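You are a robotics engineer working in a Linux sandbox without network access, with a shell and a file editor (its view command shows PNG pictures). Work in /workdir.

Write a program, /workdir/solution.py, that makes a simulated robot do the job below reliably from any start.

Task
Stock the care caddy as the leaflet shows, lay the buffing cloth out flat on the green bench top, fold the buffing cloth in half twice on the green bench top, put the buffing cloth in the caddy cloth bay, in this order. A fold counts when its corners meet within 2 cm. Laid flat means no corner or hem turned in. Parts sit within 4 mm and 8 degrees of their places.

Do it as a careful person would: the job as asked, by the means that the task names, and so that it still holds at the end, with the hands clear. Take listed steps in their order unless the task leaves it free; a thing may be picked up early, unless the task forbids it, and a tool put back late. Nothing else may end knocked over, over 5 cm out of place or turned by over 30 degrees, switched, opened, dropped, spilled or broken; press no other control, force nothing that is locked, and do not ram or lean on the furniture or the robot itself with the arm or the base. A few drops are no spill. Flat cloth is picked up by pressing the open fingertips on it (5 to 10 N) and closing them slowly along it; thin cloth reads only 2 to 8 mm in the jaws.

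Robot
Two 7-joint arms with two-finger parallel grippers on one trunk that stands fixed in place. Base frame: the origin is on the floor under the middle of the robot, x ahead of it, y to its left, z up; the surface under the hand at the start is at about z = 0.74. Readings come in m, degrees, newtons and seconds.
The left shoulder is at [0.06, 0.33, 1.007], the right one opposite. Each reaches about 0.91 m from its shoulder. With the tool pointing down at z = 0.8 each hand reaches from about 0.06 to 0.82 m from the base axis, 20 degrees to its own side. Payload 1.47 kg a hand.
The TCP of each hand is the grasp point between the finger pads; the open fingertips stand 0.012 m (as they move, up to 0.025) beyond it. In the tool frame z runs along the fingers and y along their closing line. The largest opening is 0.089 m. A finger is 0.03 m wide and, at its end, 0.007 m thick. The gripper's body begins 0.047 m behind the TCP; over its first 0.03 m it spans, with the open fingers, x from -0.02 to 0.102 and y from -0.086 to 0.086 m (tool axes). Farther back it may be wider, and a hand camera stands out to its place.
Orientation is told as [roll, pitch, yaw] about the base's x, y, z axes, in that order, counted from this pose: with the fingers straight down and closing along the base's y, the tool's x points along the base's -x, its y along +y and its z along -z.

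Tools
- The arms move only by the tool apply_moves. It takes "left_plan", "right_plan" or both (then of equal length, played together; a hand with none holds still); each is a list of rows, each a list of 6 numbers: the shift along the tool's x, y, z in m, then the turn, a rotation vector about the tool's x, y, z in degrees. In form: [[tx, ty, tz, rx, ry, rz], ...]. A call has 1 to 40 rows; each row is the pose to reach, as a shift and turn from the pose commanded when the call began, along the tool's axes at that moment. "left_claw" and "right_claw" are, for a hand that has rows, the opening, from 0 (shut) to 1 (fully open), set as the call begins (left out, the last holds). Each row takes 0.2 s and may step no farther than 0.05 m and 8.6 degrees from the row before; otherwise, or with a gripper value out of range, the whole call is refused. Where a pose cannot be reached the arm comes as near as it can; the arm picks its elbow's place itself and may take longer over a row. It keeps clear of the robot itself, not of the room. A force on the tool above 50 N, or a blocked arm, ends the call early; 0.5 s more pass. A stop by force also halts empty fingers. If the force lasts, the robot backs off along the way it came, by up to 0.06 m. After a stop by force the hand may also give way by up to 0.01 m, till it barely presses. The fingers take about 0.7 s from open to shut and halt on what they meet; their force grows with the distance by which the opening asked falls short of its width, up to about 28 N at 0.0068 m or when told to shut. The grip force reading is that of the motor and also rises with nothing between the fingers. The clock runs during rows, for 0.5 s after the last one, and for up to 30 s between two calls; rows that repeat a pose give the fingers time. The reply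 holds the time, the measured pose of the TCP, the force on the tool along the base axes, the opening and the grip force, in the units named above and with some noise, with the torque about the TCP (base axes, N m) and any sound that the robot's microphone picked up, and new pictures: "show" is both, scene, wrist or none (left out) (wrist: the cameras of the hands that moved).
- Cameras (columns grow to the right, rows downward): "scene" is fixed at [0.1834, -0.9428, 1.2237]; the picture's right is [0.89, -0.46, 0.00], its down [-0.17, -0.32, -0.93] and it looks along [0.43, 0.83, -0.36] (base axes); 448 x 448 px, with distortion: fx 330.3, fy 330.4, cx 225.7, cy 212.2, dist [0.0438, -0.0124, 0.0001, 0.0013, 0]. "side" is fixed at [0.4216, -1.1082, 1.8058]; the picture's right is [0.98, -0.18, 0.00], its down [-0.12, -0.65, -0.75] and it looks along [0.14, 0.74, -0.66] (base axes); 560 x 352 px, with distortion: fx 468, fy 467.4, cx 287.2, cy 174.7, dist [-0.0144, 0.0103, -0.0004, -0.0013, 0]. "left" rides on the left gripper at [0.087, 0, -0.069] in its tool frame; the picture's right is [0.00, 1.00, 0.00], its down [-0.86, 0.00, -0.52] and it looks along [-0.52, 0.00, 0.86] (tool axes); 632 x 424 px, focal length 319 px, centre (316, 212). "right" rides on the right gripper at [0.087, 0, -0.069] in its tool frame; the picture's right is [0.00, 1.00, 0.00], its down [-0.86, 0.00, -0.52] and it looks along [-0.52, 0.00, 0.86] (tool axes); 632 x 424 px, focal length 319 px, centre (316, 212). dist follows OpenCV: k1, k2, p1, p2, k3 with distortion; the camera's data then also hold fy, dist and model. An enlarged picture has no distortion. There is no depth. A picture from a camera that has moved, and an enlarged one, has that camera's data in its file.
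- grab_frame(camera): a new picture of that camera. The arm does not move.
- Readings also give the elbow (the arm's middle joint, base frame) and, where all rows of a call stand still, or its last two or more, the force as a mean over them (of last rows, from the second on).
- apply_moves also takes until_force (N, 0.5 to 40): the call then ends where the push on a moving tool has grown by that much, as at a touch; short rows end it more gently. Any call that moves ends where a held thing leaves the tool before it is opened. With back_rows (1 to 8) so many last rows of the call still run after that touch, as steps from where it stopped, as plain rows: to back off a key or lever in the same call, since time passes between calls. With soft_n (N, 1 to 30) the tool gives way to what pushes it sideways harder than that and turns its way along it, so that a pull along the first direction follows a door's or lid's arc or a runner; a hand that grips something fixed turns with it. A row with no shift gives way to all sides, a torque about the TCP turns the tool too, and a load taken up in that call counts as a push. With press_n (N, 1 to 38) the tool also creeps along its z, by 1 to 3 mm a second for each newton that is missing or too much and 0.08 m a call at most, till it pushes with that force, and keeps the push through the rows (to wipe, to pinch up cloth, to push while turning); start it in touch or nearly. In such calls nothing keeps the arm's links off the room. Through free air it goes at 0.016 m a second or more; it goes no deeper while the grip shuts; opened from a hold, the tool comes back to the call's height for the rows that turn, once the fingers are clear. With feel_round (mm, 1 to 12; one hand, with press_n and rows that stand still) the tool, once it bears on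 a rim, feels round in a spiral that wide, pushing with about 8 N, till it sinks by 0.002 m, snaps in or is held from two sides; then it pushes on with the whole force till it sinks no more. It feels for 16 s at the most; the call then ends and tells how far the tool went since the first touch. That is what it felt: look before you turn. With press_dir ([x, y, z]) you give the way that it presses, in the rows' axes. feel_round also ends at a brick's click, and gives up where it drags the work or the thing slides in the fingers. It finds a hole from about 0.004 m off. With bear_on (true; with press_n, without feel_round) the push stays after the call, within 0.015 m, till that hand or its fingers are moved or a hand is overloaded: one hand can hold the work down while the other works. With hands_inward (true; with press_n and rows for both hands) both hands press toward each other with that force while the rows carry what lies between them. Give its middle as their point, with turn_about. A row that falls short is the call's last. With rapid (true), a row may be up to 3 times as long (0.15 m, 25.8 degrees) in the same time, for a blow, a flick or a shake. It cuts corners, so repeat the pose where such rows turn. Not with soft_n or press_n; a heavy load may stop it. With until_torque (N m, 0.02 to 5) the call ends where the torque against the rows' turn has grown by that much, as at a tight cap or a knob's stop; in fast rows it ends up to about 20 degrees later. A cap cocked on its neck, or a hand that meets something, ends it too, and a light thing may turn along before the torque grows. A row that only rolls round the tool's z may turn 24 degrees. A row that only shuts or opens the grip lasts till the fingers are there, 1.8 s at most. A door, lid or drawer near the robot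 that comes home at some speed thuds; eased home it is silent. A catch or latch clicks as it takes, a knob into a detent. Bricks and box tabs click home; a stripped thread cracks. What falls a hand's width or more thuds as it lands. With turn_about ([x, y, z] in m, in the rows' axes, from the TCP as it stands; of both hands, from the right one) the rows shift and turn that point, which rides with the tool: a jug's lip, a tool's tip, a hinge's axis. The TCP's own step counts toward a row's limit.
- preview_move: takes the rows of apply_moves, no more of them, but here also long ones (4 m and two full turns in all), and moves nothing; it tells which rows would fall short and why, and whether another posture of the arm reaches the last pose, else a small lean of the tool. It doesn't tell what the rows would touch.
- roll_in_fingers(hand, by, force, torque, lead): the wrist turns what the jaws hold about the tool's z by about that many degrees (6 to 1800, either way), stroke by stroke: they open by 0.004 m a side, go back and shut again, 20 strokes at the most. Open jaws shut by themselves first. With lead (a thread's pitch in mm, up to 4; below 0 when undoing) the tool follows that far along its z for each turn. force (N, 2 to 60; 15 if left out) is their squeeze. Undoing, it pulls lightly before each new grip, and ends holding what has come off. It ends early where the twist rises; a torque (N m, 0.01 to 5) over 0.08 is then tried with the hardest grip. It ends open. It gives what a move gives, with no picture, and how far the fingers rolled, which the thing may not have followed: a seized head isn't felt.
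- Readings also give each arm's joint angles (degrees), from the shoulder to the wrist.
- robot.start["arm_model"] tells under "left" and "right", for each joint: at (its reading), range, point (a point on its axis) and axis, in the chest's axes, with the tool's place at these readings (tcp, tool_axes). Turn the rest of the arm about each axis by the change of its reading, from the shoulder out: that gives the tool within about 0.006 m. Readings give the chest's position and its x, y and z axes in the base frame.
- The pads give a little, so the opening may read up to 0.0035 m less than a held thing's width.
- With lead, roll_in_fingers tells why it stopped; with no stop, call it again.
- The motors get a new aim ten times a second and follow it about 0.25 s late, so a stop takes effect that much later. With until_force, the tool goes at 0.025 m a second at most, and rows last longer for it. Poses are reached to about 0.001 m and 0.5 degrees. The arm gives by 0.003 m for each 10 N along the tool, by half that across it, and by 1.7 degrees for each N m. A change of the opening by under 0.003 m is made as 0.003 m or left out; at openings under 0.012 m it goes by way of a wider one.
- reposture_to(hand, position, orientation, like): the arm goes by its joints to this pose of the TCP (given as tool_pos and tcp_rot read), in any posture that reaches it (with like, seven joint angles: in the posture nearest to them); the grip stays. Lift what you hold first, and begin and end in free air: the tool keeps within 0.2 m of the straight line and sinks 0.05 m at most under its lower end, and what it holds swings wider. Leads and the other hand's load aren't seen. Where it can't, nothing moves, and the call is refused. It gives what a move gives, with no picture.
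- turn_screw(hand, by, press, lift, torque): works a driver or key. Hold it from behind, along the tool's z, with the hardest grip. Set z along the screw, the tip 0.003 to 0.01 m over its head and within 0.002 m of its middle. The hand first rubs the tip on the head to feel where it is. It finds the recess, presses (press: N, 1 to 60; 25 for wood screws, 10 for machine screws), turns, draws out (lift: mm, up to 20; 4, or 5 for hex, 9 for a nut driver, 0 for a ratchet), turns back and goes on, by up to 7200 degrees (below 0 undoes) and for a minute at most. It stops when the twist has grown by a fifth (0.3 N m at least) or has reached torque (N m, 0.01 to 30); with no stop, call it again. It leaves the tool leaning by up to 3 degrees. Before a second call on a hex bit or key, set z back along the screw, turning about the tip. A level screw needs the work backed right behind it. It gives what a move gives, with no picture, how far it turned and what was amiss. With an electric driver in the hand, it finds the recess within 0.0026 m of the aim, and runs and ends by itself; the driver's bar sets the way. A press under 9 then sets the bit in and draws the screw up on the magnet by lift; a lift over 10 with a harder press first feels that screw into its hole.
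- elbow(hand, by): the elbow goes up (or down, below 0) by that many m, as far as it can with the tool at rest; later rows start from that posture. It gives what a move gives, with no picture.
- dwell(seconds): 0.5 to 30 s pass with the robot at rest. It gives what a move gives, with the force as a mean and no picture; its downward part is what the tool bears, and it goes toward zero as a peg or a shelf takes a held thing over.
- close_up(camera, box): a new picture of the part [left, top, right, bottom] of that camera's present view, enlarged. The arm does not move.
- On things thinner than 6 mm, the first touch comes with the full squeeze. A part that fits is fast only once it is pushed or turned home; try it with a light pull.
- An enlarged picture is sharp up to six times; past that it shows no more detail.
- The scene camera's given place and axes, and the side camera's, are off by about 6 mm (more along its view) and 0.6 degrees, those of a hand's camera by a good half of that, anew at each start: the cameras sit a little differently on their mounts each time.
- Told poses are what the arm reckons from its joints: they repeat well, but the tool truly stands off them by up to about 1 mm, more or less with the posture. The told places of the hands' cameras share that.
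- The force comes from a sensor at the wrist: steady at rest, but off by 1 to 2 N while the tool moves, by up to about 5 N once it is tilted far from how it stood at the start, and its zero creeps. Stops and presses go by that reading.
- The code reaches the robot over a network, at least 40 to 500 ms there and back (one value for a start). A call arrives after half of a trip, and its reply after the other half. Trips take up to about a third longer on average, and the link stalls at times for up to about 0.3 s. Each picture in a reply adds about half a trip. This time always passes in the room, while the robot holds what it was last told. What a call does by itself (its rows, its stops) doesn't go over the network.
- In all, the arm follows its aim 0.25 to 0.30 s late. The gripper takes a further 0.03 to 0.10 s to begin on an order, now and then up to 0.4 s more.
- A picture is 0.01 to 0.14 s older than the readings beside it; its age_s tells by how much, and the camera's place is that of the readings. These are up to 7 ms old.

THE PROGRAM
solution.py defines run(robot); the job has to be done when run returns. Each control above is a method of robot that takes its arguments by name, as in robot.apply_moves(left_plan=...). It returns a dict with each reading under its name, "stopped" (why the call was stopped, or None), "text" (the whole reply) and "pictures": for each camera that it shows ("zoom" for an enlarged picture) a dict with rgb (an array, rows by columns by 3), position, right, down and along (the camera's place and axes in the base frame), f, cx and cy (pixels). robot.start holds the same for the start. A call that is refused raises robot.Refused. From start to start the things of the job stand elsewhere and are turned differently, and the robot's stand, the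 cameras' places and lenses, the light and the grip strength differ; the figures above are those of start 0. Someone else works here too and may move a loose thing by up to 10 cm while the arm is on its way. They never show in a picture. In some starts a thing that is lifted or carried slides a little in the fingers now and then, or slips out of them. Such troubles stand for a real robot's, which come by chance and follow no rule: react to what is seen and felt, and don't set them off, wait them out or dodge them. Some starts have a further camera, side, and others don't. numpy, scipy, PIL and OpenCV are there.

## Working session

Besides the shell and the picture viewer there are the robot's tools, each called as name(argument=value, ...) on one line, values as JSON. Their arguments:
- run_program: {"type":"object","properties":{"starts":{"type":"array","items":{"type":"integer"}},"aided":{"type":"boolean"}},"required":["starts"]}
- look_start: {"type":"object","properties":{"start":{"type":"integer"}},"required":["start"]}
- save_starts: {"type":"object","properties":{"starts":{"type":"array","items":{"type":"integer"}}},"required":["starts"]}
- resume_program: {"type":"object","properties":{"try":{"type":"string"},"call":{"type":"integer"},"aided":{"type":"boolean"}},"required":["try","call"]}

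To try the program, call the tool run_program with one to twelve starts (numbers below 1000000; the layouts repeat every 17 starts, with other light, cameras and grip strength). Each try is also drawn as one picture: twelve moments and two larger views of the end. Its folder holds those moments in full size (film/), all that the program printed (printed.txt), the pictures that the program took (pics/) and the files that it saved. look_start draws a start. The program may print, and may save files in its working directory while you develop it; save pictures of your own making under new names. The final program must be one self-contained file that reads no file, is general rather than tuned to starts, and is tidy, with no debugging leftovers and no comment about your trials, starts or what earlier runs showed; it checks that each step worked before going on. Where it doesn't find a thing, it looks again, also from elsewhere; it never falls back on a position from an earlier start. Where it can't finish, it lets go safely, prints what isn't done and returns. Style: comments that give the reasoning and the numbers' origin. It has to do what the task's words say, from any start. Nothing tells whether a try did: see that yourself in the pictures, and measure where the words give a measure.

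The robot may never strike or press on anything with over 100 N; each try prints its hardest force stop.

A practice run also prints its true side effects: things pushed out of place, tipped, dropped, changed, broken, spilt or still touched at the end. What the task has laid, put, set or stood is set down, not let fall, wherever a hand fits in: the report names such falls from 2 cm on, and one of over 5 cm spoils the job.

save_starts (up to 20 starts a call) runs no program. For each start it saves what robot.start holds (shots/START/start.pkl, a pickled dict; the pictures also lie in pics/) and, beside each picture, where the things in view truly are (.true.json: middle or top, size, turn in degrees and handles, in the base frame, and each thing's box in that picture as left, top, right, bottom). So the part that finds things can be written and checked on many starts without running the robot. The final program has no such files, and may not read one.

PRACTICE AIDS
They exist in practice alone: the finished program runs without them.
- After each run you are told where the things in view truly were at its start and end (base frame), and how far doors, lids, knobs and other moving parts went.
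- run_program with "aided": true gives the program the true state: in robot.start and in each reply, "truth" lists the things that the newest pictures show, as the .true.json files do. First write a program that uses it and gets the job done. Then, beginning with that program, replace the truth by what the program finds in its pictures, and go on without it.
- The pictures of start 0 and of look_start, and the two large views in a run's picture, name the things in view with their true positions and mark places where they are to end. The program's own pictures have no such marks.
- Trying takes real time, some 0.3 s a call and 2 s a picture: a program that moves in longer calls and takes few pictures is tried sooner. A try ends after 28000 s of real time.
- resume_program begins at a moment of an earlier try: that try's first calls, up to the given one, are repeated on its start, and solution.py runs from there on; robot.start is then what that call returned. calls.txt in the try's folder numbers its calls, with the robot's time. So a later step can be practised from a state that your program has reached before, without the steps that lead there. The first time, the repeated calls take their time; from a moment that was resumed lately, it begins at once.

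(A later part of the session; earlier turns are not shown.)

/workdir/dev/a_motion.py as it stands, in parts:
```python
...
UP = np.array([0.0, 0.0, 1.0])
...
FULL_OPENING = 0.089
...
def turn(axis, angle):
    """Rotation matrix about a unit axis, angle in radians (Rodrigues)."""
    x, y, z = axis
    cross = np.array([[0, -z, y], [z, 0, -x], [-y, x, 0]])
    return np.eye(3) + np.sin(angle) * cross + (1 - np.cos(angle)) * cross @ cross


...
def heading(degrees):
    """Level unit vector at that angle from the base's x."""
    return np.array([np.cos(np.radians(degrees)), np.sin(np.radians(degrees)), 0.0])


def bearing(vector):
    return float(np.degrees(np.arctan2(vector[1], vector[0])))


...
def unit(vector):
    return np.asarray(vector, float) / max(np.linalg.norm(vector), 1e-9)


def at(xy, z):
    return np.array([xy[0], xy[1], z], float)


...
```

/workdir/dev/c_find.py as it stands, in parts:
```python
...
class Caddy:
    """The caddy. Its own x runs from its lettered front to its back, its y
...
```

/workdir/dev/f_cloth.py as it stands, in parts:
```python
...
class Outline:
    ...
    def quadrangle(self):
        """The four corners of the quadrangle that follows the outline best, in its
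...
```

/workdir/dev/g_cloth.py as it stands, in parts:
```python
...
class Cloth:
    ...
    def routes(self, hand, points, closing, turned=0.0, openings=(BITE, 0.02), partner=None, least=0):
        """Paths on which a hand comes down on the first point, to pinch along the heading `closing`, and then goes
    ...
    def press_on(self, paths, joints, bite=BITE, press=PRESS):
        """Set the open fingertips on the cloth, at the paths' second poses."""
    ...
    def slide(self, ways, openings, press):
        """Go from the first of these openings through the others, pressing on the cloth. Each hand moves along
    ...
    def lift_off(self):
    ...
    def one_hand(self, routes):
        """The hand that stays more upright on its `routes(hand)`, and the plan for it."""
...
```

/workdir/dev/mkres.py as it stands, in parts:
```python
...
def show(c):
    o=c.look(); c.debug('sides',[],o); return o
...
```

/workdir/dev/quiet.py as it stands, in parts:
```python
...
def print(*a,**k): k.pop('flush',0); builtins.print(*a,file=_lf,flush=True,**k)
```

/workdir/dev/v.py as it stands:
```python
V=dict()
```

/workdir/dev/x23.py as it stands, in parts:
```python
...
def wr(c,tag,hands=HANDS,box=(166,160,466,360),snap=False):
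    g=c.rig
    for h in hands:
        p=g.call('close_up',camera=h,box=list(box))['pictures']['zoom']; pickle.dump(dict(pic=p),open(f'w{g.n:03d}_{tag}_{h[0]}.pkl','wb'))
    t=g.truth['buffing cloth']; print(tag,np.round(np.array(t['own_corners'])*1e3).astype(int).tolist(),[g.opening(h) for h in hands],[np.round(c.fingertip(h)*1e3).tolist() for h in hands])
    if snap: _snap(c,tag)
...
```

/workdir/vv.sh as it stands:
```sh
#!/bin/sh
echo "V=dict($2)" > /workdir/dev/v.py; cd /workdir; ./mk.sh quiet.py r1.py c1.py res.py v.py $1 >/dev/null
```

View /workdir/v/a.png

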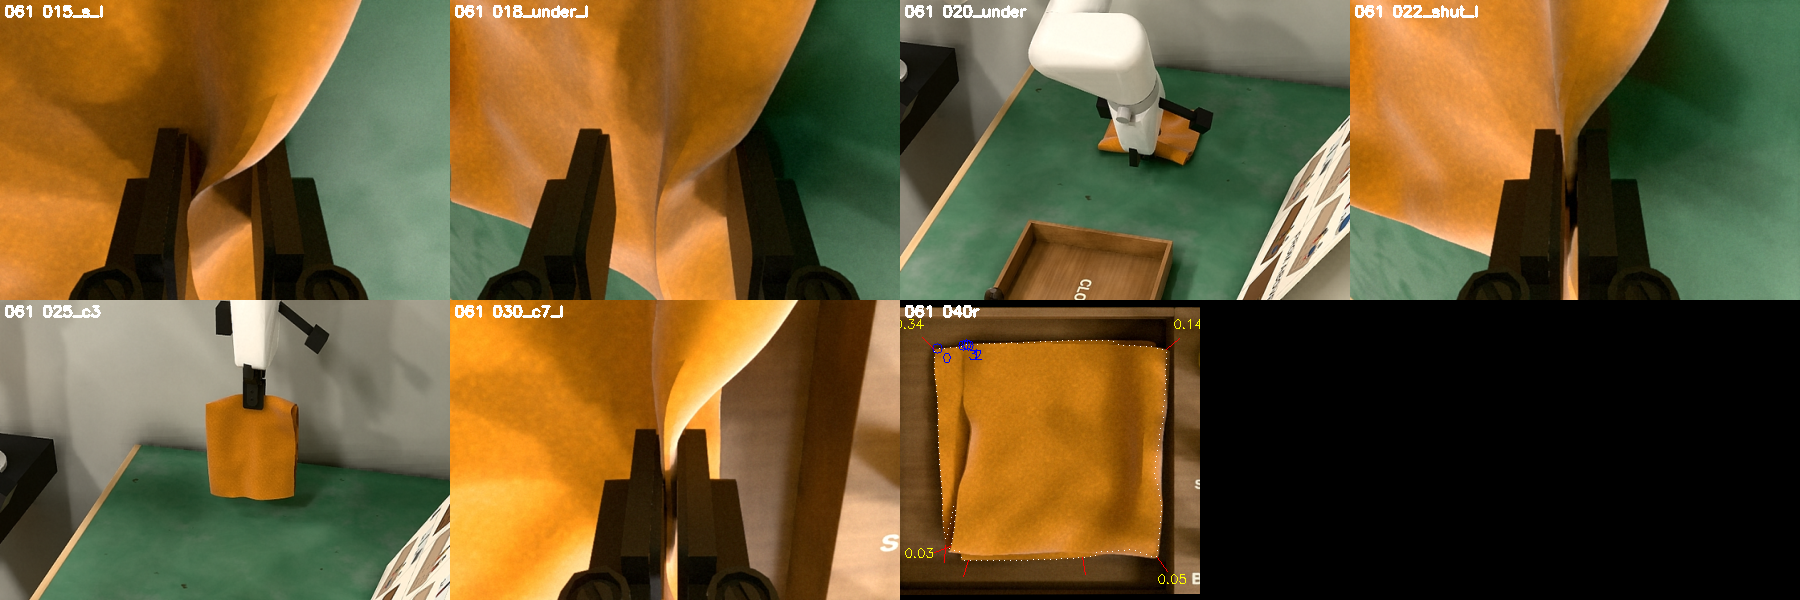

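```bash
cd /workdir && cat >> dev/x23.py <<'EOF'
def iron(c,b,g):
    c.folds=2; o=show(c); print(V)
    for side,inset in V.get('strokes',((0.03,0.022),(-0.03,0.022))):
        q=o.quadrangle()[0]; m=(q+np.roll(q,1,0))/2; i=np.argmax((m-o.centre)@heading(270)); out=unit(np.cross(q[i]-q[i-1],UP))
        p=at(m[i]-inset*out+(side,0,0),Caddy.BAY_FLOOR); ops=(0.013,0.033,0.052,0.068,0.08,FULL_OPENING)
        h,plan=c.one_hand(lambda h:c.routes(h,[p,p-0.038*out],bearing(out),openings=(ops[0],ops[-1])))
        paths={h:[(pos,turn(np.cross(-out,UP),np.radians(V.get('tilt',0.7)))@rot) for pos,rot in plan[0][h]]}
        c.press_on(paths,plan[1],bite=ops[0],press=V.get('press',5)); c.slide({h:-out},ops,V.get('press',5)); wr(c,'w',[h],box=(106,100,526,380)); c.lift_off(); o=show(c)
EOF
python3 dev/mkres.py 061/2@295=iron && ./vv.sh x23.py "strokes=((0.03,0.03),(-0.03,0.03))"
```

```text
[(466.3, 'iron')]
```

resume_program(try="061_start2", call=295, aided=true)

```text
start 2: the program ran to its end; ended at 508 s after 35 calls; force stops 0; side effects: none; picture: runs/062_start2/film.png
truly, at the start (base frame, m): guitar polish bottle middle [0.354, -0.129, 0.796], turned 0.0 degrees; lemon oil bottle middle [0.486, 0.029, 0.789], turned -49.0 degrees; fret paste tin middle [0.429, -0.204, 0.753], turned -172.0 degrees; string cleaner stick middle [0.405, -0.314, 0.78], turned -56.0 degrees; fret eraser middle [0.359, 0.0, 0.754], turned -66.0 degrees; dusting brush middle [0.546, 0.051, 0.79], turned -124.0 degrees; buffing cloth middle [0.515, 0.221, 0.758], its own corners [[0.478, 0.229, 0.741], [0.504, 0.122, 0.741], [0.451, 0.195, 0.745], [0.596, 0.329, 0.741]], 23% lying open; green bench top top [0.727, 0.035, 0.74], turned 90.0 degrees; caddy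 cloth bay top [0.582, -0.136, 0.746], turned 90.0 degrees; care caddy middle [0.582, -0.202, 0.757], turned -90.0 degrees
truly, at the end (base frame, m): guitar polish bottle middle [0.648, -0.329, 0.804], turned 0.0 degrees; lemon oil bottle middle [0.648, -0.261, 0.797], turned 10.0 degrees; fret paste tin middle [0.581, -0.33, 0.775], turned -13.0 degrees; string cleaner stick middle [0.586, -0.261, 0.788], turned 34.0 degrees; fret eraser middle [0.516, -0.329, 0.774], turned -90.0 degrees; dusting brush middle [0.523, -0.26, 0.798], turned -84.0 degrees; buffing cloth middle [0.587, -0.155, 0.75], its own corners [[0.654, -0.079, 0.749], [0.657, -0.095, 0.751], [0.657, -0.091, 0.747], [0.657, -0.087, 0.749]], 24% lying open; green bench top top [0.727, 0.035, 0.74], turned 90.0 degrees; caddy cloth bay top [0.582, -0.136, 0.746], turned 90.0 degrees; care caddy middle [0.582, -0.202, 0.757], turned -90.0 degrees
```

```bash
cd /workdir && python3 dev/mkres.py 060/2@255=away && ./vv.sh x23.py "lean=48,least=0.02,op=0.035,short=0.012,taken=0.045"
```

```text
[(412.3, 'away')]
```

resume_program(try="060_start2", call=255, aided=true)

```text
start 2: the program ran to its end; ended at 468 s after 40 calls; force stops 0; side effects: none; picture: runs/063_start2/film.png
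truly, at the start (base frame, m): guitar polish bottle middle [0.354, -0.129, 0.796], turned 0.0 degrees; lemon oil bottle middle [0.486, 0.029, 0.789], turned -49.0 degrees; fret paste tin middle [0.429, -0.204, 0.753], turned -172.0 degrees; string cleaner stick middle [0.405, -0.314, 0.78], turned -56.0 degrees; fret eraser middle [0.359, 0.0, 0.754], turned -66.0 degrees; dusting brush middle [0.546, 0.051, 0.79], turned -124.0 degrees; buffing cloth middle [0.515, 0.221, 0.758], its own corners [[0.478, 0.229, 0.741], [0.504, 0.122, 0.741], [0.451, 0.195, 0.745], [0.596, 0.329, 0.741]], 23% lying open; green bench top top [0.727, 0.035, 0.74], turned 90.0 degrees; caddy cloth bay top [0.582, -0.136, 0.746], turned 90.0 degrees; care caddy middle [0.582, -0.202, 0.757], turned -90.0 degrees
truly, at the end (base frame, m): guitar polish bottle middle [0.648, -0.329, 0.804], turned 0.0 degrees; lemon oil bottle middle [0.648, -0.261, 0.797], turned 10.0 degrees; fret paste tin middle [0.581, -0.33, 0.775], turned -13.0 degrees; string cleaner stick middle [0.586, -0.261, 0.788], turned 34.0 degrees; fret eraser middle [0.516, -0.329, 0.774], turned -90.0 degrees; dusting brush middle [0.523, -0.26, 0.798], turned -84.0 degrees; buffing cloth middle [0.595, -0.135, 0.754], its own corners [[0.659, -0.057, 0.747], [0.659, -0.077, 0.757], [0.67, -0.087, 0.748], [0.663, -0.069, 0.751]], 26% lying open; green bench top top [0.727, 0.035, 0.74], turned 90.0 degrees; caddy cloth bay top [0.582, -0.136, 0.746], turned 90.0 degrees; care caddy middle [0.582, -0.202, 0.757], turned -90.0 degrees
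```

```bash
cd /workdir && S=330x240 python3 dev/rows.py 062 063
```

```text
062 #4 t=469 LOOK folds=2 open=0.25 whole=True sides [147, 142, 147, 159] stray 8 mid [587, -147] truth [[655, -70, 749], [658, -90, 751], [657, -91, 747], [657, -88, 749]] 0.27 0.775 apart 21
{'strokes': ((0.03, 0.03), (-0.03, 0.03))}
w [[657, -79, 750], [660, -95, 752], [657, -91, 747], [657, -87, 749]] [0.0892] [[633.0, -158.0, 742.0]]
#20 t=490 LOOK folds=2 open=0.25 whole=True sides [146, 147, 141, 150] stray 4 mid [585, -150] truth [[656, -78, 750], [658, -93, 751], [657, -91, 747], [656, -87, 749]] 0.26 0.77 apart 15
w [[654, -79, 749], [657, -95, 751], [657, -91, 747], [657, -87, 749]] [0.0892] [[557.0, -158.0, 738.0]]
#35 t=508 LOOK folds=2 open=0.24 whole=True sides [146, 147, 144, 148] stray 6 mid [584, -152] truth [[654, -79, 749], [657, -95, 751], [657, -91, 747], [657, -87, 749]] 0.24 0.769 apart 16

063 {'lean': 48, 'least': 0.02, 'op': 0.035, 'short': 0.012, 'taken': 0.045}
#5 t=416 LOOK folds=2 open=0.26 whole=True sides [148, 147, 151, 156] stray 7 mid [588, 252] truth [[659, 327, 746], [654, 319, 747], [658, 319, 741], [661, 321, 745]] 0.27 0.76 apart 9
s [[661, 324, 745], [658, 315, 747], [660, 316, 741], [663, 317, 744]] [0.0204] [[593.0, 211.0, 743.0]]
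under [[661, 347, 745], [659, 336, 747], [660, 339, 741], [662, 340, 744]] [0.0343] [[593.0, 225.0, 758.0]]
shut [[663, 358, 745], [665, 340, 746], [662, 350, 741], [665, 351, 744]] [0.0024] [[593.0, 226.0, 757.0]]
c3 [[677, 313, 789], [667, 312, 810], [681, 267, 799], [680, 309, 791]] [] []
c7 [[661, -56, 747], [659, -72, 756], [670, -95, 747], [664, -68, 751]] [0.0024] [[590.0, -184.0, 763.0]]
#30 t=452 laid l[590, -184, 763] yaw180 ln10 sw-38 F[0.0, 0.6, 1.0] w2.4
#40 t=468 LOOK folds=2 open=0.24 whole=True sides [133, 142, 160, 149] stray 12 mid [595, -131] truth [[659, -57, 747], [659, -77, 757], [670, -87, 748], [663, -69, 751]] 0.26 0.783 apart 32
False True
```

View /workdir/v/a.png

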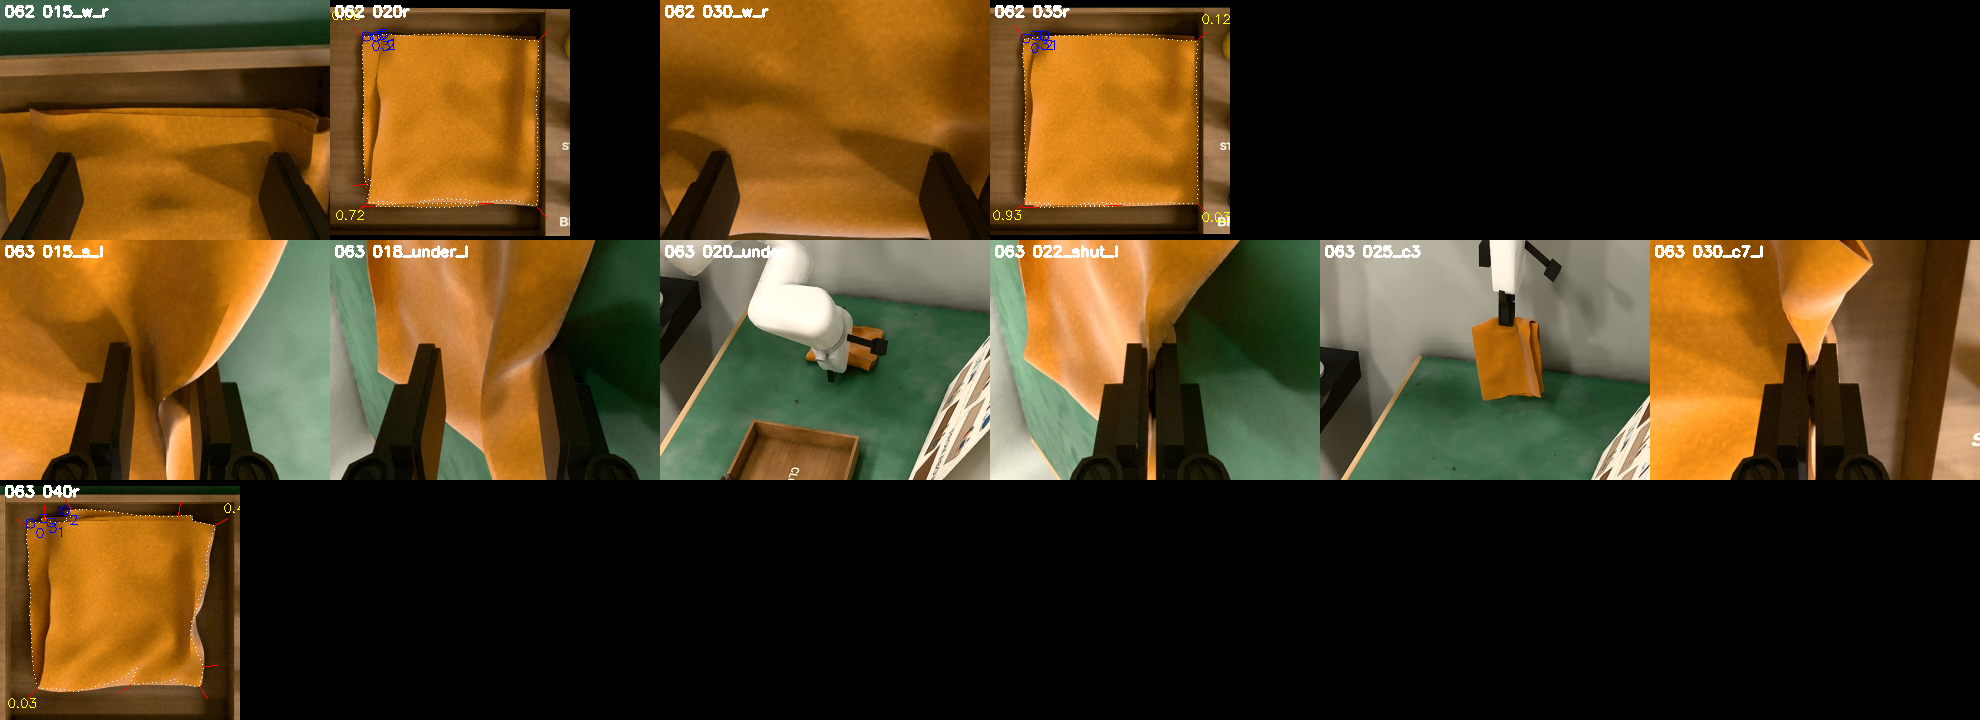

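```bash
cd /workdir; ls; wc -l dev/[a-h]_*.py; cat mk.sh vv.sh; cat dev/c1.py dev/r1.py dev/quiet.py
```

```text
__pycache__
dev
dev_bak1
dev_bak2
dev_bak3
dev_bak4
dev_bak5
dev_bak6
dev_bak7
mk.sh
pics
runs
shots
solution.py
start0
summ.py
v
vv.sh
   427 dev/a_motion.py
   208 dev/b_view.py
   465 dev/c_find.py
   251 dev/d_bench.py
   319 dev/e_stock.py
   166 dev/f_cloth.py
   515 dev/g_cloth.py
    15 dev/h_run.py
  2366 total
#!/bin/sh
cd /workdir/dev && cat [a-h]_*.py dbg.py "$@" > ../solution.py && python3 -m py_compile ../solution.py && wc -l ../solution.py
#!/bin/sh
echo "V=dict($2)" > /workdir/dev/v.py; cd /workdir; ./mk.sh quiet.py r1.py c1.py res.py v.py $1 >/dev/null
VAR={}
def _snap(s,tag):
    g=s.rig; cam='side' if 'side' in g.robot.start['pictures'] or getattr(g,'hasside',False) else 'scene'
    if not hasattr(g,'sv'): g.sv=View(g.robot.start['pictures'].get(cam) or g.call('grab_frame',camera=cam)['pictures'][cam])
    hs=list(s.holding) or None
    c=np.mean([s.fingertip(h) for h in hs],0) if hs else s.spot.copy(); c=(c+at(s.middle,(c[2]+BENCH)/2))/2
    u=g.sv.project(c); r=g.sv.f*0.22/np.linalg.norm(c-g.sv.pos); H,W=g.sv.rgb.shape[:2]
    u=np.clip(u,[1.5*r,r],[W-1.5*r,H-r])
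    p=g.call('close_up',camera=cam,box=[int(u[0]-1.5*r),int(u[1]-r),int(u[0]+1.5*r),int(u[1]+r)])['pictures']['zoom']
    pickle.dump(dict(pic=p,truth=dict(g.truth)),open(f'x{g.n:03d}_{tag}.pkl','wb'))
def _cd(s,tag,hands,*a):
    r=s.rig.now; f=lambda v:np.round(np.array(v)*1e3).astype(int).tolist()
    if tag=='sides':
        o=a[0]; q,stray=o.quadrangle(); t=s.rig.truth.get('buffing cloth'); s.open=1 if s.folds else o.area/SIDE**2
        print(f"#{s.rig.n} t={r['clock']:.0f} LOOK folds={s.folds} open={o.area/SIDE**2:.2f} whole={o.whole} sides",f(np.linalg.norm(q-np.roll(q,1,0),axis=1)),'stray',f(stray),'mid',f(o.centre[:2]),*(['truth',f(t['own_corners']),t['lies_open'],t['top_z'],'apart',_apart(t['own_corners'],s.folds)] if t else []))
        return
    if tag not in ('carried','open','op','up'): print(f"#{s.rig.n} t={r['clock']:.0f} {tag}",*[f"{h[0]}{f(s.fingertip(h))} yaw{bearing(-s.rig.pose(h)[1][:,0])%360:.0f} ln{np.degrees(np.arccos(-s.rig.pose(h)[1][2,2])):.0f} sw{np.degrees(Chain.swivel(s.rig.chain[h].forward(s.rig.joints()[h])[2])):.0f} F{r[h+'_wrist_force']} w{r[h+'_gripper_width']*1e3:.1f}" for h in hands],*[f(x) for x in a])
    if tag in SNAP: _snap(s,tag)
    if tag in WRIST and s.open>0.4:
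        for h in hands:
            p=s.rig.call('close_up',camera=h,box=[196,190,436,350])['pictures']['zoom']; pickle.dump(dict(pic=p),open(f'w{s.rig.n:03d}_{tag}_{h[0]}.pkl','wb'))
SNAP=('laid','open'); WRIST=()
Cloth.debug=_cd; Cloth.variant=lambda s,k,d:VAR.get(k,d)
VAR['rounds']=20
def run(robot):
    b=Bench(robot); g=b.rig
    try:
        b.look_round(); print('cad',b.caddy.pose*[1e3,1e3,57.3],round(b.caddy.misfit,2),[p.key for p in b.parts if p.pose is None],b.front,g.wall_y)
        Stocker(b).stock()
    except Exception: print(traceback.format_exc()[-900:])
    try:
        print('CLOTH',g.n)
        Cloth(b).stow(); print('DONE')
    except Exception: print(traceback.format_exc()[-900:])
    for h in HANDS: b.park(h)
    print('rt',round(time.time()-g.t0),g.now['clock'],[p.key for p in b.parts if not p.seated])

def _apart(C,folds):
    C=np.array(C); D=cdist(C,C)*1e3
    return round(D.max()) if folds==2 else round(min(max(D[0,1],D[2,3]),max(D[0,3],D[1,2]))) if folds==1 else ''
def _tr(s,g):
    t=s.rig.truth.get(g.part.name)
    if not t: return ''
    f,a=g.part_at(*s.rig.pose('right')); return (np.array(t['centre'])-f-a[:,2]*g.part.shape.height/2)@s.rig.pose('right')[1]*1e3,t['tilt']
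def _d0(s,L):
    g=L['grasp']; print(f"#{s.rig.n} {g.part.key} up={g.part.upright()} yaw{g.yaw} p{g.pitch} sure={g.part.sure:.2f} low",(L['pose'][0]-g.part.pose[0])@L['rot']*1e3,round(L['agreed'],2),L['stopped'] or '')
def _d(s,L):
    g=L['grasp']; print(f"     held w={s.rig.opening('right')} dy={s.dy*1e3:.1f}",L['values']*[1e3,57.3],'match %.2f still %.2f'%(L['match'],L['still']),'true',*_tr(s,g))
def _d2(s,L):
    g=L['grasp']; f=g.part_at(*s.rig.pose('right'))[0]; print('     in:',L['miss'][:2]*1e3,(f-L['seat'])*1e3,'misfit',round(s.bench.misfit,2),'t',s.rig.now['clock'])
Stocker.debug=_d; Stocker.debug2=_d2; Stocker.debug0=_d0
def run(robot):
    b=Bench(robot)
    try:
        b.look_round(); print('cad',b.caddy.pose*[1e3,1e3,57.3],round(b.caddy.misfit,2),[p.key for p in b.parts if p.pose is None])
        Stocker(b).stock()
    except Exception: print(traceback.format_exc()[-600:])
    print('rt',round(time.time()-b.rig.t0),b.rig.now['clock'],[p.key for p in b.parts if not p.seated])
# all prints go to a file, not to the reply
import builtins
_lf=open('log.txt','w')
def print(*a,**k): k.pop('flush',0); builtins.print(*a,file=_lf,flush=True,**k)
```

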